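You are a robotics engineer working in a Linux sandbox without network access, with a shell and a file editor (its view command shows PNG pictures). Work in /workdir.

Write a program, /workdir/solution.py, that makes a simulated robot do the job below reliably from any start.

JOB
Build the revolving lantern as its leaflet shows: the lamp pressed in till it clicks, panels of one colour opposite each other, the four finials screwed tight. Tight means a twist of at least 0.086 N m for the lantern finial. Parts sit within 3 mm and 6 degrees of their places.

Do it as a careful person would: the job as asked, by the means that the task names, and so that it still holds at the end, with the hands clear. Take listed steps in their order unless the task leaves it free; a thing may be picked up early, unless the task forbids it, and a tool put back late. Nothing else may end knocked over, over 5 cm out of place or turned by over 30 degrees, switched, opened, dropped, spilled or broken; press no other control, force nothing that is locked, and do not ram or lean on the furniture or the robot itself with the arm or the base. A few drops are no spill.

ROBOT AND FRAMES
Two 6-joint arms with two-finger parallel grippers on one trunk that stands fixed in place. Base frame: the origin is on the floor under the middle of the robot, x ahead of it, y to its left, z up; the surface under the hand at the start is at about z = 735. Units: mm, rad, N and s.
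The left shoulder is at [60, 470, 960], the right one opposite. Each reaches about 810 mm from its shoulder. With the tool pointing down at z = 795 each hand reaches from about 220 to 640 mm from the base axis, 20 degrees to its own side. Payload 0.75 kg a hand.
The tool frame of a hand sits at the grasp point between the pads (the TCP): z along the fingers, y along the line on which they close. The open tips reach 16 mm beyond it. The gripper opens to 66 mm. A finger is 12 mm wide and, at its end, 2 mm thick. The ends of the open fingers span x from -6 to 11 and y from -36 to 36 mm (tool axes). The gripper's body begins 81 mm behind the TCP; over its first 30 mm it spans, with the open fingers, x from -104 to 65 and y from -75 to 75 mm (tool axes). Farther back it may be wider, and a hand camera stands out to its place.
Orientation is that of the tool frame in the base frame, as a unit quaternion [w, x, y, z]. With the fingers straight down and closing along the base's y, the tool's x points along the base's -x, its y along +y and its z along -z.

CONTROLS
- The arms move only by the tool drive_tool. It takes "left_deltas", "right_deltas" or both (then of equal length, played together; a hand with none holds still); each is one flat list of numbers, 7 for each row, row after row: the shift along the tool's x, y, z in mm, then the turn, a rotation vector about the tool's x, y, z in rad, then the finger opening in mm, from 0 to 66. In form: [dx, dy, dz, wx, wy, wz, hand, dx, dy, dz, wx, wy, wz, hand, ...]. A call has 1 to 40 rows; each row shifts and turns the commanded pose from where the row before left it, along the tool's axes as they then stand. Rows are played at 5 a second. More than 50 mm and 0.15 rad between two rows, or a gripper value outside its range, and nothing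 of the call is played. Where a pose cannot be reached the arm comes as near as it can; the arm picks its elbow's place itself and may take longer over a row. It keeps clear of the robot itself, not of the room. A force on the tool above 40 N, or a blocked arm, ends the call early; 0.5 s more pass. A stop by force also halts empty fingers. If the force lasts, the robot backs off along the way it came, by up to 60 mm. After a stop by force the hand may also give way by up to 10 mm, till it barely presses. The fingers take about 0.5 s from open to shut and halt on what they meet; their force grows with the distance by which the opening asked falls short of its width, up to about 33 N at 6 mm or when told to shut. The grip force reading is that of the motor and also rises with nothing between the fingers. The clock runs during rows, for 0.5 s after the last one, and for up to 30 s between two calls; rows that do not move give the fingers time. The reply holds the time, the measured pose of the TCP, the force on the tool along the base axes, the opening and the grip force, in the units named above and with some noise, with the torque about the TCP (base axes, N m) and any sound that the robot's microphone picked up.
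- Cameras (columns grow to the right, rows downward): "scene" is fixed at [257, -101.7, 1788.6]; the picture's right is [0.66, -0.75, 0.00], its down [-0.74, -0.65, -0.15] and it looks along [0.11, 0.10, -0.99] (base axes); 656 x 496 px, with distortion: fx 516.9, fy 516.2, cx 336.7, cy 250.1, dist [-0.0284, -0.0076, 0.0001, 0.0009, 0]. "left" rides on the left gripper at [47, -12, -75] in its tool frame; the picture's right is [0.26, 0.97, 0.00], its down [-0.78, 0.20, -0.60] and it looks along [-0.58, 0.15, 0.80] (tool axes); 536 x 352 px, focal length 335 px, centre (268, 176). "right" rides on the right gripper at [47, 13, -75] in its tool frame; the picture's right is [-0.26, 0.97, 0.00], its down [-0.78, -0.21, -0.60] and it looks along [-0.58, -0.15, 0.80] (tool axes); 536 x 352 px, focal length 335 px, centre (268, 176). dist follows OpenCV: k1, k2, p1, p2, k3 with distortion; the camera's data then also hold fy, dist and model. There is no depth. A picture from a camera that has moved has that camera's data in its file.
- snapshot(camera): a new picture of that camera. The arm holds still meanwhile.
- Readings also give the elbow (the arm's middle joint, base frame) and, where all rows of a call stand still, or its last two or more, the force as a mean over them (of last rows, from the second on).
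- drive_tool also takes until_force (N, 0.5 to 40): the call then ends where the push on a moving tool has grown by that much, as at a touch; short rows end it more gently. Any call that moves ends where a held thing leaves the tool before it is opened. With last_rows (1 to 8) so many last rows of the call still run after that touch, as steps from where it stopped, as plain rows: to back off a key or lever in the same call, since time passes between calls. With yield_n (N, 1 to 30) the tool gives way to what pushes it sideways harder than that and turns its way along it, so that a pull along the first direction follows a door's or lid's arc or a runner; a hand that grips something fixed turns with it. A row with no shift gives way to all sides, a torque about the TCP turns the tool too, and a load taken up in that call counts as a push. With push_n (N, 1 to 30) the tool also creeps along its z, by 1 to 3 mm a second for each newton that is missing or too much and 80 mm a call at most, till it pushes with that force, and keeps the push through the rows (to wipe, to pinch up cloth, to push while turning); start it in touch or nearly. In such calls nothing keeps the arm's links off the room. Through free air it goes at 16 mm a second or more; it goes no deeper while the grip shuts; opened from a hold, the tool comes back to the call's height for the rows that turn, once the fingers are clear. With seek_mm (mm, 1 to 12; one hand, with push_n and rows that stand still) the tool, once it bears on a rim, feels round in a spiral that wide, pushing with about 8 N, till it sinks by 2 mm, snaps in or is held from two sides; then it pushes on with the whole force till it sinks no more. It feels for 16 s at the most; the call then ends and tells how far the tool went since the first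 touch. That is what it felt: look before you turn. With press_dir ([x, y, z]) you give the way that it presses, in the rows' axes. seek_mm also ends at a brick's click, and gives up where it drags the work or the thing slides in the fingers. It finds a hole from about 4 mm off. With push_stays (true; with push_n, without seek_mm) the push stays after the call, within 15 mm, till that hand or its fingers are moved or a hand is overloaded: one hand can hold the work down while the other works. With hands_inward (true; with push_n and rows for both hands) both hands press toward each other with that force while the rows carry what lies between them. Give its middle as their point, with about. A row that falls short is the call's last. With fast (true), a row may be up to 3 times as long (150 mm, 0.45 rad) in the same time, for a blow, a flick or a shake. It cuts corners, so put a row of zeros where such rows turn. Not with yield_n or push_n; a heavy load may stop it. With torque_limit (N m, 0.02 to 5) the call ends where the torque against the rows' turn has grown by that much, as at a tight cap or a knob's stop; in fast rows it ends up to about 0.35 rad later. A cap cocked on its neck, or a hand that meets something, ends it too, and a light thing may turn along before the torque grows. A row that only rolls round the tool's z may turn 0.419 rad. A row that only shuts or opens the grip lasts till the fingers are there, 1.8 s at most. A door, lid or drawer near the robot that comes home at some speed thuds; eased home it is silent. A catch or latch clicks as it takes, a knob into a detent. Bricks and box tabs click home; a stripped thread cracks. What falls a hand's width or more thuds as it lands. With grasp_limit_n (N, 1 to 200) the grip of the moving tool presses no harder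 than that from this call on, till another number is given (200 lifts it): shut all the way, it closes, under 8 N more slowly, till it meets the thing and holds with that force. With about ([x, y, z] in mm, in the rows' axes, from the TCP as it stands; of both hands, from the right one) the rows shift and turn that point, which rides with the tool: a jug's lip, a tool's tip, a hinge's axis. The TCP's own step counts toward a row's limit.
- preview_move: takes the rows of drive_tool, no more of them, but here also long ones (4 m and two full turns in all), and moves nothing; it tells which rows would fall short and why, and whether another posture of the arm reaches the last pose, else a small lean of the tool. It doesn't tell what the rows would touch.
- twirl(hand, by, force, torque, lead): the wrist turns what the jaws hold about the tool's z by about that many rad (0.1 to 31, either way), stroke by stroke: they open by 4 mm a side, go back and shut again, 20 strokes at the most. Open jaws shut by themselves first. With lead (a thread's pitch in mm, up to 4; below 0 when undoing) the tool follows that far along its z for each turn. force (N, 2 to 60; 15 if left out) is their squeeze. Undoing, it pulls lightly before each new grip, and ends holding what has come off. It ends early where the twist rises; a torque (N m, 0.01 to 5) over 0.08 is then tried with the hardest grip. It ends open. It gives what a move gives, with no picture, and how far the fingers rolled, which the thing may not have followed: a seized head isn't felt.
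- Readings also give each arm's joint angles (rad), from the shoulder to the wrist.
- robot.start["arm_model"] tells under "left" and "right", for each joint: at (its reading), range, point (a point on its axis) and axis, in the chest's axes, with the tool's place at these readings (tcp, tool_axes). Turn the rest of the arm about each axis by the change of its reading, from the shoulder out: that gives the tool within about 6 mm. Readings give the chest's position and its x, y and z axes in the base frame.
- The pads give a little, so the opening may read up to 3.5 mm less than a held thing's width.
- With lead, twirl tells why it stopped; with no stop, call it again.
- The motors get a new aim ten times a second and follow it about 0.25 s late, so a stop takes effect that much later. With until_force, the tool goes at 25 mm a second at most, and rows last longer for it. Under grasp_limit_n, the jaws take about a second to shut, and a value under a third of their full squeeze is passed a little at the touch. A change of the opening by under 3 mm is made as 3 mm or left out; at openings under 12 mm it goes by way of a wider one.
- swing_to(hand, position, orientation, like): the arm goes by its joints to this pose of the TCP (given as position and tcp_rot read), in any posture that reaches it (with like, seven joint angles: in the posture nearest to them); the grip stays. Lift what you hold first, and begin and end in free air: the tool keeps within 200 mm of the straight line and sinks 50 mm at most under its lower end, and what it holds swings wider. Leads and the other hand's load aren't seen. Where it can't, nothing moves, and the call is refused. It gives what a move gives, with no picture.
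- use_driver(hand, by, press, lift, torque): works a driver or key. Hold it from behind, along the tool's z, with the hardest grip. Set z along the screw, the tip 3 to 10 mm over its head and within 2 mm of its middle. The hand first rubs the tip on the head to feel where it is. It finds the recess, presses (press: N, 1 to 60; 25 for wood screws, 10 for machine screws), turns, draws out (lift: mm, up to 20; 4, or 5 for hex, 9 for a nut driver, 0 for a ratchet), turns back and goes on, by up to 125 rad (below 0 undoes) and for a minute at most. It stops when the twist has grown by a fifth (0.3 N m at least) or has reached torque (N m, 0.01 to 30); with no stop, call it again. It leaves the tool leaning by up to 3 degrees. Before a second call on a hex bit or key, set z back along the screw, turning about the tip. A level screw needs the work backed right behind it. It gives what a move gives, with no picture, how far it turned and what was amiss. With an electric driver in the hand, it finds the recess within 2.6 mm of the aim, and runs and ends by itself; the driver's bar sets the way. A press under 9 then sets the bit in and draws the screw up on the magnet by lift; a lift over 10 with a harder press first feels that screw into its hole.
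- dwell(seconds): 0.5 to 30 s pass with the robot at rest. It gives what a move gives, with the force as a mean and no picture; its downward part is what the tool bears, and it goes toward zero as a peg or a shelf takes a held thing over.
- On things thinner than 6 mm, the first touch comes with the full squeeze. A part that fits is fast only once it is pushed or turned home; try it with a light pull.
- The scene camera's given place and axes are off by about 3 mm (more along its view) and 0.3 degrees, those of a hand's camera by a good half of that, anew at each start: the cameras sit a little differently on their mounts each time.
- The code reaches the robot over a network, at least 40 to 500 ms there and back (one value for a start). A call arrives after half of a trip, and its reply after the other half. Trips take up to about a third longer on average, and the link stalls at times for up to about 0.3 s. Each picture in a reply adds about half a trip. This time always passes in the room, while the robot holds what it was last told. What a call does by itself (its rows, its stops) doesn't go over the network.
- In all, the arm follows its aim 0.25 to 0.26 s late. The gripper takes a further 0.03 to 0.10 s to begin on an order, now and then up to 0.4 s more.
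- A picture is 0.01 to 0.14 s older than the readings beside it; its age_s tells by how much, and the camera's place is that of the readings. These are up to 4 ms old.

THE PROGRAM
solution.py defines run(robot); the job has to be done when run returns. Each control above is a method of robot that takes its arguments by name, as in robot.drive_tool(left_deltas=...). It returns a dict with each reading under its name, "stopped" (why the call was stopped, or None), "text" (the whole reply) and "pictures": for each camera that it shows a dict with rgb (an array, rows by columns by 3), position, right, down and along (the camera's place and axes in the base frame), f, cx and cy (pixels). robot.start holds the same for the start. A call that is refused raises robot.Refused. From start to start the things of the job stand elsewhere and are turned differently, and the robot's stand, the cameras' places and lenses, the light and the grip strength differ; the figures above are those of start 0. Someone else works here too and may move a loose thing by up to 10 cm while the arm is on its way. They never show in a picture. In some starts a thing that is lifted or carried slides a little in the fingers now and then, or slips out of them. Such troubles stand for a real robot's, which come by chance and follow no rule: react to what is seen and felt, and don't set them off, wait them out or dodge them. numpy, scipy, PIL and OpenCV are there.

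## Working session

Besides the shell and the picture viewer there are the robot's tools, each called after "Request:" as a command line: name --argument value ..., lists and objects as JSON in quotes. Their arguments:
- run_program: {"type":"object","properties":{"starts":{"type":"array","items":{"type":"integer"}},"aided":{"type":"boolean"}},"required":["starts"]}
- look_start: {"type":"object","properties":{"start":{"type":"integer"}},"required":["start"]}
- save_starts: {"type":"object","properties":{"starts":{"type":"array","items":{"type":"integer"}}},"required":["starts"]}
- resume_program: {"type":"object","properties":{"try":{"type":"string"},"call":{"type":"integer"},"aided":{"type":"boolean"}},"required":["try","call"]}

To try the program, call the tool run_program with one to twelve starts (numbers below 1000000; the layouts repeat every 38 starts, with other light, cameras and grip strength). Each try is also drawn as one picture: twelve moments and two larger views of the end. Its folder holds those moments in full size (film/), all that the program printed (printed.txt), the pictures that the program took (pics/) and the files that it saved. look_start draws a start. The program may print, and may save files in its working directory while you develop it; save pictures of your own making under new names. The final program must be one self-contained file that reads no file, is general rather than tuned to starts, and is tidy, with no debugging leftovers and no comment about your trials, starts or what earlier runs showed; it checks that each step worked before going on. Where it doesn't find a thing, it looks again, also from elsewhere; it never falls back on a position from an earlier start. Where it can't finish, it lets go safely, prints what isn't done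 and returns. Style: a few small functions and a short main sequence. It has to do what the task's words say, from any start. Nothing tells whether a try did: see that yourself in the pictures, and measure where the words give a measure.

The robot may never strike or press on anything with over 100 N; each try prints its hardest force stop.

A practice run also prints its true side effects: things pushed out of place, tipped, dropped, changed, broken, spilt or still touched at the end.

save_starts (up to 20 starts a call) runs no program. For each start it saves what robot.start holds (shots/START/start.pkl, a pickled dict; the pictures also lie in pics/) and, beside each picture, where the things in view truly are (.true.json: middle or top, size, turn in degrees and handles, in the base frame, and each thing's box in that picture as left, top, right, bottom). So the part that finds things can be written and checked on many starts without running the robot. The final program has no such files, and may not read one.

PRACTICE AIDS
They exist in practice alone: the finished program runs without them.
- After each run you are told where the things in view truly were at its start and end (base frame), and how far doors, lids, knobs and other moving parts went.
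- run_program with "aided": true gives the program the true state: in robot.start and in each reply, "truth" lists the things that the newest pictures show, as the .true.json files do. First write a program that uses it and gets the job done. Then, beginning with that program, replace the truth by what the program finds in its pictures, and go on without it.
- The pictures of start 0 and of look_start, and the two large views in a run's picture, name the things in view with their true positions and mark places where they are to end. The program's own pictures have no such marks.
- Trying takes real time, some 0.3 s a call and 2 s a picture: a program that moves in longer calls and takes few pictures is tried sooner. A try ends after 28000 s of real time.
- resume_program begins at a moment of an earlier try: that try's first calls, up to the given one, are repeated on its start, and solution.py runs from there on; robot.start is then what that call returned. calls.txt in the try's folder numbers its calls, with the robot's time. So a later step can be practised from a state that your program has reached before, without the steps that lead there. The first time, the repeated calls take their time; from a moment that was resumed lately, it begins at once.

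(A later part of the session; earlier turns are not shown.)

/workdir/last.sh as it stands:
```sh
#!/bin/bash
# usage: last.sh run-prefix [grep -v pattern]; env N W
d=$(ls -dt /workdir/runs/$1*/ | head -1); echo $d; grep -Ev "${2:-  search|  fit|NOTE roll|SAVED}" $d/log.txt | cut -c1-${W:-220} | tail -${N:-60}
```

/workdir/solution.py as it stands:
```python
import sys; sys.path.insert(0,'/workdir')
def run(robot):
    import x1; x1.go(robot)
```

```bash
cd /workdir; N=100 ./last.sh 029 "  search|NOTE grip"
```

```text
/workdir/runs/029_start1/
[576 926s] NOTE roll 2.21 0 2.21 16.5 [ 2.97  0.57 20.7 ] [3.8, 2.6, 2.7]
[583 938s] NOTE roll 6.9 0 4.69 16.5 [-0.26  0.64 19.47] [4.4, 4.2, 6.2]
[589 949s] NOTE roll 11.59 0 4.7 16.5 [-0.21  0.05 18.38] [2.1, 0.8, 2.6]
[594 959s] NOTE roll 16.29 0 4.7 16.5 [-0.16  0.76 18.86] [3.3, 2.4, 3.5]
[601 972s] NOTE roll 20.97 0 4.69 16.7 [-0.22  0.05 19.57] [2.9, 3.2, 2.1]
[607 981s] NOTE roll 25.67 0 4.7 16.7 [ 0.29  0.17 18.2 ] [1.2, 1.2, 4.6]
[613 1004s] NOTE roll 30.36 0 4.69 16.7 [ 0.43  1.1  18.  ] [2.9, 2.6, 4.3]
[621 1027s] NOTE roll 35.06 0 4.7 17.4 [-0.48  0.85 20.09] [-1.2, -1.5, 3.0]
[628 1044s]   >> drive_tool {'stopped': 'stopped in row 27 (right hand): the torque grew by the amount asked; the commanded pose is now the measured one'}
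[628 1044s] NOTE roll 37.66 1 2.59 16.7 [-1.59 -0.22 17.96] [0.2, 1.0, 0.1]
[630 1046s]   >> drive_tool {'stopped': 'stopped in row 3 (right hand): the torque grew by the amount asked; the commanded pose is now the measured one'}
[630 1046s] NOTE roll 37.86 2 0.04 16.7 [-1.4  -0.19 17.71] [0.5, -0.3, 0.7]
[632 1048s]   >> drive_tool {'stopped': 'stopped in row 3 (right hand): the torque grew by the amount asked; the commanded pose is now the measured one'}
[632 1048s] NOTE roll 38.06 3 0.04 16.7 [-1.31 -0.07 17.65] [1.0, 0.4, 1.9]
[634 1049s] twist 0.13091045343414065 0.3262962701943737 16.7
[635 1050s] twist 0.2406914833106205 0.34073891039343074 16.7
[636 1051s] twist 0.2806068677241022 0.35480849935844605 16.7
[637 1051s] twist 0.2914466269858423 0.36580843825901754 16.7
[638 1052s] twist 0.26325636510326283 0.3753008289328964 16.7
[639 1053s] twist 0.30017632340510775 0.40355016126738674 16.7
[642 1055s]   fit v642 finial 0.60 (416.1 -141.5 886.6 | yaw -2.7 lean 0.0>-135) d[-2.2  0.2 -1.4]
[642 1055s] NOTE left finial 0.6 [-2.05  0.23 -1.41  0.12 -0.87  0.09] [0.9, -0.1, -3.7]
[642 1055s] STEP 16
[644 1058s]   fit v644 finial 0.74 (429.1 -374.8 733.4 | yaw 3.5 lean 1.3>165) d[ 0.1 -0.4 -1.6]
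[646 1060s]   fit v646 finial 0.64 (429.6 -374.8 732.0 | yaw 3.2 lean 2.1>174) d[ 0.3 -0.  -1.5]
[654 1070s]   fit v[653, 654] finial 0.41 (314.7 -236.5 924.0 | yaw 27.1 lean 0.6>102) d[ 0.2  0.  -0.5]; lantern 0.73 (364.6 -188.6 744.3 | yaw -2.4 lean 0.2>119) d[ 0.6  0.9 -0.5]
[657 1072s]   fit v[656, 657] finial 0.46 (311.7 -236.6 902.0 | yaw 27.2 lean 3.2>35) d[ 0.6  0.2 -1.1]; lantern 0.71 (364.7 -188.6 744.0 | yaw -2.3 lean 0.2>70) d[ 0.2  0.  -0.3]
[659 1075s] NOTE peck [0 0] [ 1.25  0.37  0.7   0.15 -0.2  -0.17] [1.4, -0.5, 2.4]
[661 1075s]   fit v[660, 661] finial 0.50 (313.5 -235.1 893.2 | yaw 27.3 lean 0.7>-172) d[ 1.   0.3 -1.8]; lantern 0.72 (364.6 -188.6 744.2 | yaw -2.4 lean 0.3>51) d[-0.1  0.   0.1]
[661 1075s] NOTE height 0.7 [ 0.17  0.65  0.55  0.31 -0.84 -0.35] [1.4, -0.5, 2.4]
[664 1076s]   fit v[663, 664] finial 0.52 (313.3 -235.8 891.8 | yaw 27.1 lean 1.2>98) d[ 1.2  0.1 -1.8]; lantern 0.69 (363.9 -187.8 744.0 | yaw -2.6 lean 0.4>2) d[-0.6  0.7 -0.1]
[664 1076s] NOTE height -0.5 [ 0.39  0.06 -0.77 -1.22 -0.57 -0.33] [-4.0, -2.7, 1.0]
[664 1076s] STEP 17
[666 1081s] NOTE roll 2.26 0 2.26 16.7 [-0.92  1.32 21.48] [-1.0, -1.3, 4.6]
[671 1092s] NOTE roll 6.96 0 4.7 16.5 [ 0.3   0.69 19.47] [2.1, 0.9, 7.0]
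[677 1104s] NOTE roll 11.66 0 4.69 16.5 [-0.18  0.3  18.68] [0.4, -0.5, 5.1]
[682 1115s] NOTE roll 16.36 0 4.7 16.5 [-0.98  0.15 18.67] [0.8, 0.4, 5.7]
[687 1125s] NOTE roll 21.06 0 4.7 16.7 [-0.2   0.51 19.36] [0.5, -0.8, 3.6]
[694 1136s] NOTE roll 25.75 0 4.69 16.7 [-0.53  1.   19.25] [0.6, 0.1, 3.7]
[700 1157s] NOTE roll 30.44 0 4.69 16.7 [-0.19  0.3  18.76] [-1.1, -0.6, 5.4]
[706 1178s] NOTE roll 35.14 0 4.7 16.7 [-0.    0.51 18.35] [-1.2, -1.5, 3.7]
[711 1192s]   >> drive_tool {'stopped': 'stopped in row 18 (right hand): the torque grew by the amount asked; the commanded pose is now the measured one'}
[711 1192s] NOTE roll 36.79 1 1.65 17.4 [-0.48  0.25 19.78] [0.3, 0.2, 1.7]
[713 1197s]   >> drive_tool {'stopped': 'stopped in row 13 (right hand): the torque grew by the amount asked; the commanded pose is now the measured one'}
[713 1197s] NOTE roll 37.2 1 0.41 17.6 [-0.07  0.07 19.47] [-0.2, -0.4, 2.0]
[715 1199s]   >> drive_tool {'stopped': 'stopped in row 3 (right hand): the torque grew by the amount asked; the commanded pose is now the measured one'}
[715 1199s] NOTE roll 37.4 2 0.06 17.4 [-0.05  0.05 19.32] [0.1, -0.4, 1.2]
[717 1203s]   >> drive_tool {'stopped': 'stopped in row 7 (right hand): the torque grew by the amount asked; the commanded pose is now the measured one'}
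[717 1203s] NOTE roll 37.6 3 0.18 17.6 [ 0.28 -0.35 18.66] [0.2, 0.6, 0.3]
[720 1205s]   fit v720 finial 0.44 (312.9 -234.9 887.6 | yaw 177.9 lean 0.9>157) d[-0.   0.6 -0.8]
[720 1205s] NOTE left finial 0.44 [ 0.18  0.5  -0.79 -0.35 -1.22  0.43] [-0.1, 0.5, -3.0]
```

```bash
cd /workdir && ls && wc -l src/* && cat build.py
```

```text
__pycache__
build.py
cal6.pkl
crop.py
dev.py
ed.py
final_candidate.py
g1.py
g10.py
g11.py
g12.py
g2.py
g3.py
g4.py
g5.py
g6.py
g7.py
g8.py
g9.py
h.py
last.sh
mont.py
o1.txt
o2.txt
pics
rig.py
runs
shots
show.py
show2.py
solution.py
src
start0
t1.py
t2.py
t3.out
t3.py
t4.py
t5.py
tr.py
v
x1.py
xl.py
   70 src/a_geom.py
   98 src/b_shape.py
   82 src/c_kin.py
  113 src/d_parts.py
  232 src/e_view.py
  150 src/f_arm.py
  192 src/g_world.py
  119 src/h_survey.py
  243 src/i_handle.py
   66 src/j_pass.py
  146 src/k_fit.py
   53 src/l_screw.py
  151 src/m_main.py
 1715 total
"""python build.py [dev]  -> solution.py (self-contained, or the dev stub)"""
import glob,re,sys,ast
if len(sys.argv)>1:
    open('/workdir/solution.py','w').write("import sys; sys.path.insert(0,'/workdir')\nfrom rig import *\ndef run(robot): drive(robot%s)\n"%(''.join(','+a for a in sys.argv[2:])))
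else:
    s=''.join(open(f).read() for f in sorted(glob.glob('/workdir/src/*.py')))
    s=''.join(l for l in s.splitlines(True) if not l.lstrip().startswith('NOTE('))
    ast.parse(s); open('/workdir/solution.py','w').write(s); open('/workdir/final_candidate.py','w').write(s)
    print(len(s.splitlines()),'lines; longest',max(map(len,s.splitlines())))
```

```bash
cd /workdir && cat src/a_geom.py src/b_shape.py src/c_kin.py src/d_parts.py
```

```text
import contextlib
import functools
import itertools
import math
from dataclasses import dataclass

import cv2
import numpy as np
from scipy.optimize import least_squares
from scipy.spatial import ConvexHull
from scipy.spatial.transform import Rotation

UP = np.array([0.0, 0.0, 1.0])


# ---------------------------------------------------------------- poses (4 x 4, mm)

def unit(v):
    v = np.asarray(v, float)
    return v / (np.linalg.norm(v, axis=-1, keepdims=True) + 1e-12)


def pose(position=(0, 0, 0), rotation=np.eye(3)):
    T = np.eye(4)
    T[:3, :3], T[:3, 3] = rotation, position
    return T


def shift(x=0.0, y=0.0, z=0.0):
    return pose((x, y, z))


def turn(axis, degrees):
    i = "xyz".index(axis)
    j, k = (i + 1) % 3, (i + 2) % 3
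    T = np.eye(4)
    T[j, j] = T[k, k] = np.cos(np.radians(degrees))
    T[k, j] = np.sin(np.radians(degrees))
    T[j, k] = -T[k, j]
    return T


def inv(T):
    return pose(-T[:3, :3].T @ T[:3, 3], T[:3, :3].T)


def apply(T, points):
    return np.asarray(points, float) @ T[:3, :3].T + T[:3, 3]


def nudged(T, step):
    """T shifted by step[:3] and turned about its own origin by step[3:], along the outer axes."""
    return pose(T[:3, 3] + step[:3], cv2.Rodrigues(np.array(step[3:], float))[0] @ T[:3, :3])


def gap(A, B):
    """The step that nudges A to B."""
    return np.r_[B[:3, 3] - A[:3, 3], Rotation.from_matrix(B[:3, :3] @ A[:3, :3].T).as_rotvec()]


def heading(v):
    return np.degrees(np.arctan2(v[1], v[0]))


def wrap(degrees, period=360.0):
    return (degrees + period / 2) % period - period / 2


def angle(a, b):
    return np.degrees(np.arccos(np.clip(unit(a) @ unit(b), -1, 1)))


# ---------------------------------------------------------------- shapes

def box(x, y, z):
    """Corners of a box; each side is a (from, to) pair or a half width."""
    return np.array(list(itertools.product(*[s if np.ndim(s) else (-s, s) for s in (x, y, z)])), float)


def circle(r, z, n=24):
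    a = np.arange(n) * 2 * np.pi / n
    return np.c_[r * np.cos(a), r * np.sin(a), np.full(n, float(z))]


def lathe(*profile, n=24):
    return np.vstack([circle(r, z, n) for r, z in profile])


def square(half, z):
    return box(half, half, (z, z))[[0, 2, 6, 4]]


def moved(T, point_sets):
    return [apply(T, p) for p in point_sets]


def fourfold(*point_sets):
    return [p for a in (0, 90, 180, 270) for p in moved(turn("z", a), point_sets)]


class Shape:
    """Convex solids and closed lines drawn on them, with sample points on all their edges."""

    def __init__(self, solids, lines=(), spacing=2.0):
        hulls = [ConvexHull(s) for s in solids]
        faces = [np.unique(h.equations.round(5), axis=0) for h in hulls]
        self.solids = [s[h.vertices] for s, h in zip(solids, hulls)]
        self.corners, self.lines = np.vstack(self.solids), list(lines)
        self.middle = (self.corners.min(0) + self.corners.max(0)) / 2
        self.radius = np.linalg.norm(self.corners - self.middle, axis=1).max()
        self.planes = np.vstack(faces)
        self.first = np.cumsum([0] + [len(f) for f in faces[:-1]])
        edges = [e for h in hulls for e in self.hull_edges(h)]
        edges += [(a, b, UP, UP) for line in lines for a, b in zip(line, np.roll(line, 1, 0))]
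        rows = []
        for a, b, n1, n2 in edges:
            n, along = max(1, round(np.linalg.norm(b - a) / spacing)), unit(b - a)
            rows += [(a + (b - a) * (i + 0.5) / n, along, n1, n2) for i in range(n)]
        points, along, n1, n2 = np.array(rows).transpose(1, 0, 2)
        bend = (n1 * n2).sum(1)
        filled = sum(self.depth(points + 0.1 * d) < 0 for d in (n1 - n2, n2 - n1, n1 + n2))
        keep = (bend > 0.5) | (filled % 2 == 0)
        self.points, self.along, self.n1, self.n2 = points[keep], along[keep], n1[keep], n2[keep]
        self.smooth = ((bend > 0.75) & (bend < 0.99999))[keep]
        self.sparse = self.points[np.unique((self.points / 5).round(), axis=0, return_index=True)[1]]

    @staticmethod
    def hull_edges(hull):
        for i, (corners, others) in enumerate(zip(hull.simplices, hull.neighbors)):
            for k, j in enumerate(others):
                n1, n2 = hull.equations[i, :3], hull.equations[j, :3]
                if i < j and n1 @ n2 < 0.9999:
                    yield (*hull.points[np.delete(corners, k)], n1, n2)

    def depth(self, points):
        """About how far each point lies outside the shape; below 0 inside it."""
        d = self.planes[:, :3] @ points.T + self.planes[:, 3:]
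        return np.min([faces.max(0) for faces in np.split(d, self.first[1:])], axis=0)

    def hides(self, points, eye):
        """Which of the points the shape hides from the eye."""
        outside = points @ self.planes[:, :3].T + self.planes[:, 3] + 0.05
        rate = (eye - points) @ self.planes[:, :3].T + 1e-9
        at = -outside / rate
        enter = np.maximum.reduceat(np.where(rate < 0, at, 0), self.first, axis=1)
        leave = np.minimum.reduceat(np.where(rate > 0, at, 1), self.first, axis=1)
        return (np.maximum(enter, 0) < np.minimum(leave, 1)).any(1)

    def outline(self, eye):
        """Indices of the edge samples that show from the eye."""
        ray = eye - self.points
        grazed = (ray * self.n1).sum(1) * (ray * self.n2).sum(1) < 0
        index = np.flatnonzero(~self.smooth | grazed)
        return index[~self.hides(self.points[index], eye)]


def clearance(shape, at, others, enough=30.0):
    """Least distance, up to `enough`, from a shape at a pose to other (shape, pose) pairs."""
    least = enough
    for other, there in others:
        T = inv(there) @ at
        if np.linalg.norm(apply(T, shape.middle) - other.middle) < shape.radius + other.radius + enough:
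            for a, b, move in ((shape, other, T), (other, shape, inv(T))):
                points = apply(move, a.sparse)
                near = (points > b.corners.min(0) - enough) & (points < b.corners.max(0) + enough)
                if near.all(1).any():
                    least = min(least, b.depth(points[near.all(1)]).min())
    return least


# ---------------------------------------------------------------- the arms' geometry

SHOULDER = {"left": np.array([60.0, 470.0, 960.0]), "right": np.array([60.0, -470.0, 960.0])}
UPPER_ARM, FOREARM, HAND = np.array([60.0, 0.0, 300.0]), 300.0, 199.7
LOWEST = np.array([-1.5, -0.9, 0.45, -2.6, 0.13, -3.0])
HIGHEST = np.array([1.5, 1.2, 2.7, 2.6, 2.05, 3.0])
JOINT_AXES = (2, 1, 1, 2, 1, 2)


def links(side, q):
    """The frames of the six joints, then that of the tool."""
    steps = [SHOULDER[side], (0, 0, 0), UPPER_ARM, (0, 0, FOREARM), (0, 0, 0), (0, 0, 0)]
    frames, T = [], np.eye(4)
    for step, axis, a in zip(steps, JOINT_AXES, np.degrees(q)):
        T = T @ pose(step) @ turn("xyz"[axis], a)
        frames.append(T)
    return frames + [T @ shift(z=HAND)]


def tool_at(side, q):
    return links(side, q)[-1]


def joints_for(side, T):
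    """Joint angles for a tool pose; out of reach, those of the outstretched arm."""
    w = T[:3, 3] - HAND * T[:3, 2] - SHOULDER[side]
    upper, lean, far = np.linalg.norm(UPPER_ARM), math.atan2(UPPER_ARM[0], UPPER_ARM[2]), np.linalg.norm(w)
    bend = math.acos(min(1, (far ** 2 - upper ** 2 - FOREARM ** 2) / (2 * upper * FOREARM)))
    waist, elbow = math.atan2(w[1], w[0]), bend + lean
    shoulder = math.atan2(math.hypot(w[0], w[1]), w[2]) - math.asin(FOREARM * math.sin(bend) / far) - lean
    R = (turn("z", math.degrees(waist)) @ turn("y", math.degrees(shoulder + elbow)))[:3, :3].T @ T[:3, :3]
    return np.array([waist, shoulder, elbow, math.atan2(R[1, 2], R[0, 2]),
                     math.acos(min(1, R[2, 2])), math.atan2(R[2, 1], -R[2, 0])])


def lag(side, q, direction):
    """How far a command must lead the joints, against weight and friction, to bring them to q."""
    frames, load = links(side, q), np.zeros(6)
    for link, point, newtons in ((1, (20, 0, 200), 7.8), (2, (0, 0, 190), 7.4), (5, (-8, 0, 80), 8.3)):
        for j in range(link + 1):
            lever = (apply(frames[link], point) - frames[j][:3, 3]) / 1000
            load[j] += frames[j][:3, JOINT_AXES[j]] @ (-lever[1] * newtons, lever[0] * newtons, 0)
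    sag = load * (0, 0.175, 0.095, 0.6, 0.4, 0) + (0, 0, 0, 0, 0.12, 0)
    friction = np.abs(load) * (0, 0.098, 0.11, 0, 0, 0) + (0.28, 0, 0, 0.12, 0.1, 0.28)
    return np.radians(friction * direction - sag)


def pointing(point, bearing, tilt=0.0, roll=0.0):
    """A tool pose: fingers down and the camera facing `bearing`, then tilted that way and rolled."""
    return pose(point) @ turn("z", bearing) @ turn("x", roll) @ turn("y", 180 - tilt)


def fingers(opening, tip=box(6.3, (0, 2.2), (16, 16)), root=box(27, (0, 25), (-46, -81))):
    finger = np.vstack([tip, root]) + (0, opening / 2, 0)
    return [finger, finger * (1, -1, 1)]


@functools.cache
def finger_shape(opening):
    """The fingers as their own camera sees them."""
    return Shape(fingers(opening, box((-3, 8), (0.5, 2.7), (17, 17)), box(20, (7, 28), (-46, -81))), spacing=50)


@functools.cache
def gripper_shape(side, opening):
    camera = box((20, 66), 11, (-97, -70)) + (0, MOUNT[side][1, 3], 0)
    return Shape(fingers(opening) + [camera, box(24, 75, (-101, -80)), box((-25, 37), 35, (-140, -98)),
                                     box((-104, -25), 24, (-145, -107)), box(40, 40, (-235, -140))], spacing=4)


FOREARM_SHAPE = Shape([box(32, 36, (-20, FOREARM))], spacing=10)
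PLATFORM = Shape([box((-300, 186), 620, (-100, 0))], spacing=12), shift(z=842)


def nominal_mount(sign):
    right, along = unit([0.2557 * sign, 0.9668, 0]), unit([-0.5768, 0.1524 * sign, 0.8025])
    return pose((47.2, -12.4 * sign, -75.8), Rotation.from_matrix(np.c_[right, np.cross(along, right), along]).as_matrix())


MOUNT = {"left": nominal_mount(1), "right": nominal_mount(-1)}


# ---------------------------------------------------------------- the kit

TABLE_Z, BOARD_Z = 735.0, 744.0
BOARD = box((-74, 546), (-369, 180), (-9, 0))
POST_HOLDERS = [shift(0, 50 * k, 20) @ turn("z", -90) for k in range(4)]
PANEL_HOLDERS = [shift(102.5 + 48 * k, 90.2, 0) @ turn("z", 90) for k in range(4)]
LEAFLET = np.array([(x, y, z) for y in (-315, 125) for x, z in ((340, 0), (546, 0), (546, 260), (480, 260))], float)
CORNER = shift(50, 50)
TABLE = Shape([box((200, 1000), 900, (-60, 0))], spacing=500), shift(z=TABLE_Z)


def lying(height, step, lean=90):
    return [shift(z=height) @ turn("z", a) @ turn("y", lean) for a in range(0, 360, step)]


def standing(*yaws):
    return [turn("z", a) for a in yaws]


def rib(x, y):
    """The corner of a post that stands beside its grooves, which flare at the top."""
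    return np.vstack([box((2.99 if x > y else g, 8), (2.99 if y > x else g, 8), z) * (x, y, 1)
                      for g, z in ((2.1, (0, 101)), (3.5, (105, 105)))])


@dataclass(eq=False)
class Kind:
    """A sort of part: its shape, its colour marks and the poses in which it rests on a top."""
    name: str
    shape: Shape
    marks: dict
    rests: list
    layer: str = "light"
    heart: tuple = (0, 0, 0)
    width: float = 0.0
    squeeze: float = 200.0


BASE = Kind("base",
            Shape([box(65, 65, (2.3, 10)), box(57, 57, (0, 12.5)), lathe((19.2, 12.5), (19.2, 20.2), n=32)]
                  + fourfold(apply(CORNER, box(9.8, 9.8, (12.5, 31))), box((43, 57), 40.2, (12.5, 31))),
                  [circle(14.3, 20.2, 32)] + fourfold(apply(CORNER, square(4.7, 31)))),
            {"brown": np.vstack([circle(50, 31, 4), circle(33, 12.5, 8), circle(4, 12.5, 4)]),
             "gold": circle(16.7, 20.2, 12)},
            standing(*range(0, 90, 4)), heart=(0, 0, 22), width=14)
ROOF = Kind("roof",
            Shape(fourfold(box((35, 65), (35, 65), (0, 8)), box((40, 65), 35, (0, 8)))
                  + [box(40, 5, (0, 8)), box(5, 40, (0, 8)), lathe((12.5, 8), (7.5, 15)),
                     lathe((7.5, 15), (7.5, 20)), lathe((10, 20), (12, 22), (12, 30), (10, 32))],
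                  fourfold(apply(CORNER, circle(3.3, 8, 12)))),
            {"brown": np.vstack([circle(52, 8, 12), square(58, 8)]), "gold": lathe((5, 30), (5, 15), n=4)},
            standing(*range(0, 90, 4)), heart=(0, 0, 25), width=24)
DRUM = Kind("drum",
            Shape([lathe((27, 0), (27, 62), n=48), lathe((6, 61), (6, 68))], [circle(2.7, 68, 16)]),
            {"bright": lathe((12, 62), (20, 62), n=12), "gold": circle(4.4, 68, 4)},
            standing(0), heart=(0, 0, 48), width=54, squeeze=6)
LAMP = Kind("lamp",
            Shape([lathe((13, 0), (14, 1), (14, 36), (13, 37)), lathe((7, 37), (9, 47), (2.7, 60.5), n=16),
                   lathe((1.35, 60.5), (1.35, 93), (0.3, 97), n=12), lathe((4.7, 83.5), (4.7, 86.5), n=16)],
                  spacing=1.5),
            {"white": lathe((7, 7), (7, 18), (7, 30), n=4), "gold": lathe((2, 45), (2, 52), n=4)},
            standing(0) + lying(14, 8), heart=(0, 0, 22), width=28)
FINIAL = Kind("finial",
              Shape([lathe((9.3, 0), (9.3, 14.6), (6.1, 19.4), (3, 22), (0.3, 25), n=20)], spacing=1),
              {"gold": lathe((6, 3), (6, 12), (2, 19), n=6)},
              standing(0) + lying(9, 15) + lying(16.3, 30, 128), "gold", heart=(0, 0, 9), width=18.2)
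POST = Kind("post",
            Shape([box((-8, 3), (-8, 3), (0, 105)), rib(1, -1), rib(-1, 1), rib(1, 1),
                   box(4.4, 4.4, (-18, 0)), lathe((2.5, 105), (2.5, 120), (1.5, 121), n=16)], spacing=1.5),
            {"brown": lathe((3, 10), (3, 50), (3, 95), n=4), "gold": lathe((0.5, 111), (0.5, 117), n=3)},
            lying(8, 6), heart=(0, 0, 52), width=16)
PANEL = Kind("panel",
             Shape([box(46.5, 1.5, (0, 103))]),
             {"vivid": np.vstack([box(x, (0, 0), (15, 88))[[0, 1, 4, 5]] for x in (10, 32)])},
             [T @ turn("z", 90) for T in lying(1.5, 6)[:30]], heart=(0, 0, 51.5), width=3)
HOLDERS = [box(16, (50 * k - 16, 50 * k + 16), (0, 20)) for k in range(4)]
HOLDERS += [apply(T, box(55, 6.5, (0, 17.5))) for T in PANEL_HOLDERS]
RACKED = [(POST, T) for T in POST_HOLDERS[::-1]] + [(PANEL, T) for T in PANEL_HOLDERS]
BENCH = Kind("work board", Shape([BOARD, LEAFLET] + HOLDERS, spacing=5), {}, [])
TOWER = Shape([box(65, 65, (0, 170))], spacing=5)
RACKS = Kind("racks",
             Shape([BOARD] + HOLDERS + [apply(T, box(8, 8, (0, 105))) for T in POST_HOLDERS]
                   + [apply(T, PANEL.shape.corners) for T in PANEL_HOLDERS], spacing=5),
             {"brown": np.vstack([apply(T, POST.marks["brown"]) for T in POST_HOLDERS]),
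              "vivid": np.vstack([apply(T, PANEL.marks["vivid"]) for T in PANEL_HOLDERS]),
              "wood": np.array([(x, y, 0) for x in (-66, 150, 300) for y in (-361, -200, 172)], float)},
             standing(*np.arange(-8, 8.1, 1)))


@dataclass(eq=False)
class Thing:
    kind: Kind
    pose: np.ndarray
    seat: np.ndarray = None
    red: bool = False

    @property
    def body(self):
        return self.kind.shape, self.pose

    @property
    def heart(self):
        return apply(self.pose, self.kind.heart)

    @property
    def solids(self):
        return moved(self.pose, self.kind.shape.solids)

    @property
    def upright(self):
        return angle(self.pose[:3, 2], UP) < 25
```

```bash
cd /workdir && cat src/e_view.py src/f_arm.py
```

```text
# ---------------------------------------------------------------- pictures

def ramp(x, low, high):
    return np.clip((x - low) / (high - low), 0, 1)


def camera_of(picture):
    axes = np.c_[picture["right"], picture["down"], picture["along"]]
    return pose(picture["position"], Rotation.from_matrix(axes).as_matrix())


class View:
    """A picture, prepared for finding edges and colours, with the place of its camera."""

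    def __init__(self, picture, camera, hand=()):
        self.camera, self.hand = camera, list(hand)
        self.lens = np.array([[picture["f"], 0, picture["cx"] - 0.5],
                              [0, picture.get("fy", picture["f"]), picture["cy"] - 0.5], [0, 0, 1]])
        rgb = cv2.undistort(picture["rgb"], self.lens, np.array(picture.get("dist", [0.0] * 5))).astype(np.float32)
        red, green, blue = np.log(cv2.GaussianBlur(rgb, (0, 0), 0.8) + 6).transpose(2, 0, 1)
        gold = ramp(green - blue, 0.5, 0.9)
        white = ramp(red - blue, 0.45, 0.3) * ramp(green, 4.2, 4.5)
        self.colours = {"gold": gold, "white": white, "bright": np.maximum(gold, white),
                        "brown": ramp(red - green, 0.28, 0.4) * (1 - gold),
                        "vivid": np.maximum(gold, ramp(red - green, 0.7, 0.9)),
                        "wood": ramp(red - green, 0.4, 0.3) * ramp(green - blue, 0.15, 0.25) * (1 - gold)}
        self.layers = {"light": cv2.GaussianBlur(np.sqrt(rgb * 255), (0, 0), 0.6),
                       "gold": np.dstack([60 * ramp(green - blue, 0.35, 0.95)] * 3)}
        grey = (red < 4.45) & (np.abs(red - blue) < 0.36) & (red - green < 0.22)
        grey = cv2.morphologyEx(grey.astype(np.uint8), cv2.MORPH_OPEN, np.ones((7, 7)))
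        self.blind = cv2.dilate(grey, np.ones((7, 7))) > 0
        self.size = self.blind.shape[::-1]
        self.edge_maps = {}

    def project(self, points):
        p = apply(inv(self.camera), points) @ self.lens.T
        return p[:, :2] / np.maximum(p[:, 2:], 1)

    def covered(self, solids, border=3):
        """The pixels that convex solids take up."""
        mask = np.zeros(self.blind.shape, np.uint8)
        for solid in solids:
            if apply(inv(self.camera), solid)[:, 2].min() > 1:
                hull = cv2.convexHull(self.project(solid).round().clip(-30000, 30000).astype(np.int32))
                cv2.fillConvexPoly(mask, hull, 1)
        return cv2.dilate(mask, np.ones((2 * border + 1,) * 2)) > 0

    def sees(self, points):
        uv = self.project(points).round().astype(int)
        inside = (uv > 2).all(1) & (uv < np.array(self.size) - 3).all(1)
        in_hand = np.linalg.norm(points - self.camera[:3, 3], axis=1) < 112
        inside[inside] = in_hand[inside] | ~self.blind[uv[inside, 1], uv[inside, 0]]
        return inside

    def normals(self, points, along):
        t = unit(self.project(points + 0.1 * along) - self.project(points))
        return np.c_[-t[:, 1], t[:, 0]]

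    def edges(self, layer):
        """For each of twelve directions, a map of where the picture changes along it."""
        if layer not in self.edge_maps:
            gx, gy = (cv2.Sobel(self.layers[layer], -1, *d) / 8 for d in ((1, 0), (0, 1)))
            slopes = [np.linalg.norm(gx * math.cos(a) + gy * math.sin(a), axis=2)
                      for a in np.arange(12) * np.pi / 12]
            self.edge_maps[layer] = [cv2.GaussianBlur(ramp(slopes[k] - slopes[k - 6], 1, 9), (0, 0), 1.2)
                                     for k in range(12)]
        return self.edge_maps[layer]

    def slopes(self, layer, uv, normals, steps):
        """How fast the picture changes across each edge, at half-pixel steps along its normal."""
        profile, steps = 0, np.r_[steps[0] - 0.5, steps, steps[-1] + 0.5]
        for aside in (-1, 0, 1):
            at = uv[:, None] + aside * normals[:, None, ::-1] * (1, -1) + steps[:, None] * normals[:, None]
            profile += cv2.remap(self.layers[layer], at.astype(np.float32), None, cv2.INTER_LINEAR,
                                 borderMode=cv2.BORDER_REPLICATE) / 3
        return np.linalg.norm(profile[:, 2:] - profile[:, :-2], axis=2)

    def match(self, layer, uv, normals, reach):
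        """How far along its normal each pixel lies from a clear edge, and how clear that is."""
        steps = np.arange(-reach - 0.5, reach + 0.51, 0.5)
        slope = self.slopes(layer, uv, normals, steps)
        before, here, after = slope[:, :-2], slope[:, 1:-1], slope[:, 2:]
        nearness = np.exp(-0.5 * (steps[1:-1] / (0.6 * reach)) ** 2)
        merit = ((here >= after) & (here > before)) * np.minimum(here, 25) * nearness
        best = np.arange(len(uv)), merit.argmax(1)
        vertex = 0.25 * (before - after)[best] / np.minimum((before - 2 * here + after)[best], -1e-6)
        weight = ramp(here[best], 3, 13) * (merit[best] > 0)
        return np.where(weight > 0, steps[1:-1][best[1]] + vertex, 0), weight

    def trace(self, thing, index):
        """Pixels and normals of a thing's edge samples, the samples, and how their pixels move with them."""
        shape = thing.kind.shape
        points = apply(thing.pose, shape.points[index])
        normals = self.normals(points, shape.along[index] @ thing.pose[:3, :3].T)
        p = apply(inv(self.camera), points)
        gradients = np.c_[normals, -(normals * p[:, :2]).sum(1) / p[:, 2]] * self.lens[0, 0] / p[:, 2:]
        return self.project(points), normals, points, gradients @ self.camera[:3, :3].T


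def search(view, kind, rests, centre, span, known=()):
    """Slide the kind in each of its rests over a level area, leaving out what the known solids cover.

    Gives (score, pose) pairs, best first.
    """
    pitch = np.linalg.norm(centre - view.camera[:3, 3]) / view.lens[0, 0]
    half = (np.ones(2) * span / pitch).astype(int)
    size = tuple(2 * half + 1)
    hidden = view.blind | view.covered(known)
    maps = {name: np.where(hidden, 0.25, m).astype(np.float32)
            for name, m in [*enumerate(view.edges(kind.layer)), *view.colours.items()]}
    to_pixels = view.lens @ inv(view.camera)[:3]

    def mean(names, points):
        total = np.zeros(size[::-1], np.float32)
        for name, point in zip(names, points):
            H = to_pixels @ np.array([[pitch, 0, 0, 0], [0, pitch, 0, 0], [*point - pitch * np.r_[half, 0], 1]]).T
            total += cv2.warpPerspective(maps[name], H, size, flags=cv2.WARP_INVERSE_MAP, borderValue=0.25)
        return total / len(points)

    scores, rests = [], [shift(*-apply(rest, kind.heart)[:2]) @ rest for rest in rests]
    for rest in rests:
        T = pose(centre) @ rest
        index = kind.shape.outline(apply(inv(T), view.camera[:3, 3]))
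        index = index[np.linspace(0, len(index) - 1, 60 + int(kind.shape.radius)).astype(int)]
        points = apply(T, kind.shape.points[index])
        normals = view.normals(points, kind.shape.along[index] @ T[:3, :3].T)
        score = mean(np.round(heading(normals.T) / 15).astype(int) % 12, points)
        for colour, marks in kind.marks.items():
            score *= mean([colour] * len(marks), apply(T, marks)) ** (1 / len(kind.marks))
        scores.append(np.sqrt(score))
    best, which = np.max(scores, 0), np.argmax(scores, 0)
    peaks = np.argwhere(best == cv2.dilate(best, np.ones((5, 5))))
    peaks = sorted(map(tuple, peaks), key=lambda p: -best[p])[:40]
    return [(best[p], pose(centre + pitch * np.r_[p[::-1] - half, 0]) @ rests[which[p]]) for p in peaks]


def leverage(frame, points, gradients):
    """How much the pixels move as the points shift along, and turn about, the frame's axes."""
    gradients = gradients @ frame[:3, :3]
    return np.c_[gradients, np.cross(apply(inv(frame), points), gradients)]


def stepped(T, frame, step):
    return frame @ nudged(np.eye(4), step) @ inv(frame) @ T


def rough_fit(view, thing, frame, slack, around):
    """Move the thing, within its slack along the frame's axes, to where most of its edges meet the view's."""
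    index = showing(view, thing, around)
    if len(index) < 20:
        return
    uv, normals, points, gradients = view.trace(thing, index[np.linspace(0, len(index) - 1, 140).astype(int)])
    slack = np.r_[slack[:3], np.radians(slack[3:])]
    moves = 2 * leverage(frame, points, gradients) * slack
    edges = ramp(view.slopes(thing.kind.layer, uv, normals, np.arange(-60, 60.1, 0.5)), 2, 11)
    random, best = np.random.default_rng(0), np.zeros((1, 6))
    for spread, blur in ((1, 5), (0.5, 4), (0.3, 3), (0.2, 2), (0.12, 1.5), (0.06, 1)):
        x = np.vstack([best, best[random.integers(len(best), size=3000)] + spread * random.normal(size=(3000, 6))])
        near = cv2.GaussianBlur(edges, (0, 0), blur, sigmaY=0.01) - cv2.blur(edges, (31, 1)) / 2
        score = near[np.arange(len(uv)), (x @ moves.T + 120.5).astype(int).clip(0, 240)].mean(1)
        best = x[np.argsort(0.006 * (x ** 2).sum(1) - score)[:60]]
    thing.pose = stepped(thing.pose, frame, best[0] * slack)


def refine(views, free, around=(), reaches=(4, 3, 3, 2, 2, 1.5, 1.5)):
    """Fit poses to the edges in the views; the cameras of all views but the first may be off a little.

    `free` lists (thing, frame, slack): how far (mm, degrees) the thing may be off along the frame's axes.
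    Gives for each thing the share of its edges that were found, and the weight matrix of the fit.
    """
    things = [thing for thing, _, _ in free]
    starts = [thing.pose for thing in things] + [view.camera for view in views[1:]]
    frames = [frame for _, frame, _ in free] + [view.camera for view in views[1:]]
    slack = np.array([s for _, _, s in free] + [(1.5, 1.5, 1.5, 0.4, 0.4, 0.4)] * (len(views) - 1), float)
    slack[:, 3:] = np.radians(slack[:, 3:])

    def others(thing):
        return [other.body for other in things if other is not thing] + [*around]

    for thing, frame, its_slack in free:
        rough_fit(max(views, key=lambda view: len(showing(view, thing, others(thing)))), thing, frame, its_slack, others(thing))
    x = np.zeros(slack.shape)
    x[:len(things)] = [gap(np.eye(4), inv(frame) @ thing.pose @ inv(T) @ frame) for thing, T, frame in zip(things, starts, frames)]
    prior, x, shown = 1 / slack.ravel() ** 2, x.ravel(), {}
    for round_, reach in enumerate(reaches):
        normal, pull, found = np.diag(prior), -prior * x, np.zeros((len(things), 2))
        for (v, view), (t, thing) in itertools.product(enumerate(views), enumerate(things)):
            if round_ % 4 == 0:
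                shown[v, t] = showing(view, thing, others(thing))
            if not len(shown[v, t]):
                continue
            uv, normals, points, gradients = view.trace(thing, shown[v, t])
            miss, weight = view.match(thing.kind.layer, uv, normals, reach)
            found[t] += (weight * (np.abs(miss) < 1)).sum(), len(uv)
            weight = weight / (1 + (miss / (0.4 * reach)) ** 2) / (1 + len(uv) / 150)
            J = np.zeros((len(uv), len(slack), 6))
            J[:, t] = leverage(frames[t], points, gradients)
            if v:
                J[:, len(things) + v - 1] = -leverage(frames[len(things) + v - 1], points, gradients)
            J = J.reshape(len(uv), -1)
            normal += J.T @ (J * weight[:, None])
            pull += J.T @ (weight * miss)
        x += np.linalg.solve(normal, pull)
        poses = [stepped(*args) for args in zip(starts, frames, x.reshape(-1, 6))]
        for thing, T in zip(things, poses):
            thing.pose = T
        for view, T in zip(views[1:], poses[len(things):]):
            view.camera = T
    return found[:, 0] / (found[:, 1] + 5), normal


def best_fit(view, thing, frame, slack, around=(), drops=(0,)):
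    """The best of the fits that begin with the thing lowered by one of the drops: its share of edges, its pose."""
    fits = []
    for drop in drops:
        trial = Thing(thing.kind, shift(z=-drop) @ thing.pose)
        found, _ = refine([view], [(trial, frame, slack)], around)
        fits.append((found[0] - 0.005 * abs(drop), trial.pose))
    return max(fits, key=lambda fit: fit[0])


def showing(view, thing, others):
    """Indices of the thing's edge samples that the view shows."""
    eye, shape = view.camera[:3, 3], thing.kind.shape
    index = shape.outline(apply(inv(thing.pose), eye))
    index = index[view.sees(apply(thing.pose, shape.points[index]))]
    for other, at in view.hand + others:
        if len(index):
            index = index[~other.hides(apply(inv(at) @ thing.pose, shape.points[index]), apply(inv(at), eye))]
    return index


# ---------------------------------------------------------------- one arm

IN_HAND = (2, 1, 2, 1, 3, 1)


class Trouble(Exception):
    """A step went wrong and may be tried again."""


class NoWay(Trouble):
    """No way was found to do a step as things stand."""


class Arm:
    """Drives one arm in true coordinates, making up for its joints' offsets, sag and friction."""

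    def __init__(self, robot, side):
        self.robot, self.side = robot, side
        self.offsets, self.mount = np.zeros(6), MOUNT[side]
        self.opening, self.held, self.grip, self.sounds = 66.0, None, None, []
        self.take_in(robot.start)
        self.anchor()

    @property
    def joints(self):
        return self.read + self.offsets

    @property
    def pose(self):
        return tool_at(self.side, self.joints)

    def solve(self, T, spare=0.0):
        """The true joint angles for a tool pose, or None if the arm can't take it."""
        q = joints_for(self.side, T)
        return q if np.all((q - self.offsets > LOWEST + spare) & (q - self.offsets < HIGHEST - spare)) else None

    def bodies(self, q=None, opening=None):
        frames = links(self.side, self.joints if q is None else q)
        bodies = [(gripper_shape(self.side, round(opening or self.opening)), frames[6]), (FOREARM_SHAPE, frames[2])]
        return bodies + ([(self.held.kind.shape, frames[6] @ self.grip)] if self.held else [])

    def take_in(self, reply):
        w, x, y, z = reply[self.side + "_tcp_rot"]
        self.set_reading(pose(reply[self.side + "_position"], Rotation.from_quat([x, y, z, w]).as_matrix()))
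        self.reply, self.width = reply, reply[self.side + "_grip_width"]
        self.sounds.append(reply.get("heard") or "")

    def set_reading(self, T):
        self.read = joints_for(self.side, T)
        if self.held:
            self.held.pose = self.pose @ self.grip

    def anchor(self):
        """Take the command to lie where it would hold the arm at its reading."""
        self.aim = self.read + lag(self.side, self.read, 0)

    def hold(self, thing):
        self.held, self.grip = thing, inv(self.pose) @ thing.pose

    def view(self):
        picture = self.robot.snapshot(camera=self.side)["pictures"][self.side]
        self.set_reading(camera_of(picture) @ inv(MOUNT[self.side]))
        view = View(picture, self.pose @ self.mount, [(finger_shape(round(self.width)), self.pose)])
        view.blind |= view.covered(moved(self.pose, fingers(self.width, root=box(27, (4, 32), (-46, -50)))), 2)
        return view

    def check_grip(self, view, slack=IN_HAND, around=()):
        """Measure how the held thing sits, for it may have slid in the fingers."""
        found, T = best_fit(view, self.held, self.pose, slack, around, (0, 4, 8, 13, -4))
        NOTE("grip", self.held.kind.name, round(found, 2), gap(np.eye(4), inv(self.pose) @ T @ inv(self.grip)), gap(self.held.pose, T)[:3].round(1))
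        if found > 0.3:
            self.held.pose = T
            self.hold(self.held)
        return found > 0.3

    def play(self, rows, **options):
        for first in range(0, len(rows), 40):
            deltas = [float(v) for row in rows[first:first + 40] for v in (*row, self.opening)]
            self.take_in(self.robot.drive_tool(**{self.side + "_deltas": deltas}, **options))
            if self.held and self.width < 0.3:
                thing, self.held = self.held, None
                thing.pose = pose(UP * (BOARD_Z - thing.heart[2])) @ thing.pose
                self.anchor()
                raise Trouble(f"the {thing.kind.name} slipped from the {self.side} hand")
            if self.reply["stopped"] or "out of reach" in self.reply["text"]:
                self.anchor()
                return False
        return True

    def follow(self, path, trust=0.4, rest=0):
        """Go through the joint angles, one to a row. `trust` is how much of the miss is taken as lasting."""
        trail, rows, before = [self.joints] * 3 + list(path), [], tool_at(self.side, self.aim)
        for earlier, q in zip(trail, trail[3:]):
            direction = np.clip((q - earlier) / 0.003, -1, 1)
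            self.aim = q - self.offsets + lag(self.side, q, direction)
            after = tool_at(self.side, self.aim)
            rows += rows_between(before, after)
            before = after
        if not self.play(rows + [np.zeros(6)] * rest):
            raise Trouble(f"the {self.side} arm was stopped: {self.reply['stopped'] or 'out of reach'}")
        self.aim += trust * (self.joints - path[-1])

    def line(self, T, step=25.0, **options):
        """Straight to a pose, `step` mm to a row."""
        start = self.pose
        move = gap(start, T)
        n = math.ceil(max(np.linalg.norm(move[:3]) / step, np.linalg.norm(move[3:]) / 0.1, 1))
        self.follow([joints_for(self.side, nudged(start, move * (i + 1) / n)) for i in range(n)], **options)

    def settle(self, T, within=0.8, tries=4, point=(0, 0, 0)):
        """Correct the pose till a point of the tool is near where T has it."""
        for _ in range(tries):
            if np.linalg.norm(apply(self.pose, point) - apply(T, point)) < within:
                return
            self.line(T)

    def press(self, T, depth, step=8.0):
        """Aim `depth` mm below a pose, and a little inward, since a soft arm that presses down slides outward."""
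        inward = unit((SHOULDER[self.side] - T[:3, 3]) * (1, 1, 0))
        self.line(pose(depth * (0.25 * inward - UP)) @ T, step, trust=0)

    def roll(self, by, pace=0.4, **options):
        """Turn the last joint, `pace` rad to a row. Gives whether it went all the way."""
        n = math.ceil(abs(by) / pace)
        self.aim[5] += by
        return self.play([(0, 0, 0, 0, 0, by / n)] * n, **options)

    def set_opening(self, opening, **options):
        self.opening = float(opening)
        self.play([np.zeros(6)] * 2, **options)


def rows_between(before, after):
    """Rows that take the commanded pose from one pose to another."""
    move = gap(before, after)
    n = math.ceil(max(np.linalg.norm(move[:3]) / 49, np.linalg.norm(move[3:]) / 0.148, 1))
    poses = [nudged(before, move * i / n) for i in range(n + 1)]
    return [gap(np.eye(4), inv(a) @ b) for a, b in zip(poses, poses[1:])]


def joint_path(side, stations):
    """Joint angles through the stations, about a row apart."""
    path = []
    for a, b in zip(stations, stations[1:]):
        move = gap(tool_at(side, a), tool_at(side, b))
        n = math.ceil(max(np.linalg.norm(move[:3]) / 36, np.linalg.norm(move[3:]) / 0.125, *np.abs(b - a) / 0.135))
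        path += [a + (b - a) * (i + 1) / n for i in range(n)]
    return path or stations[-1:]
```

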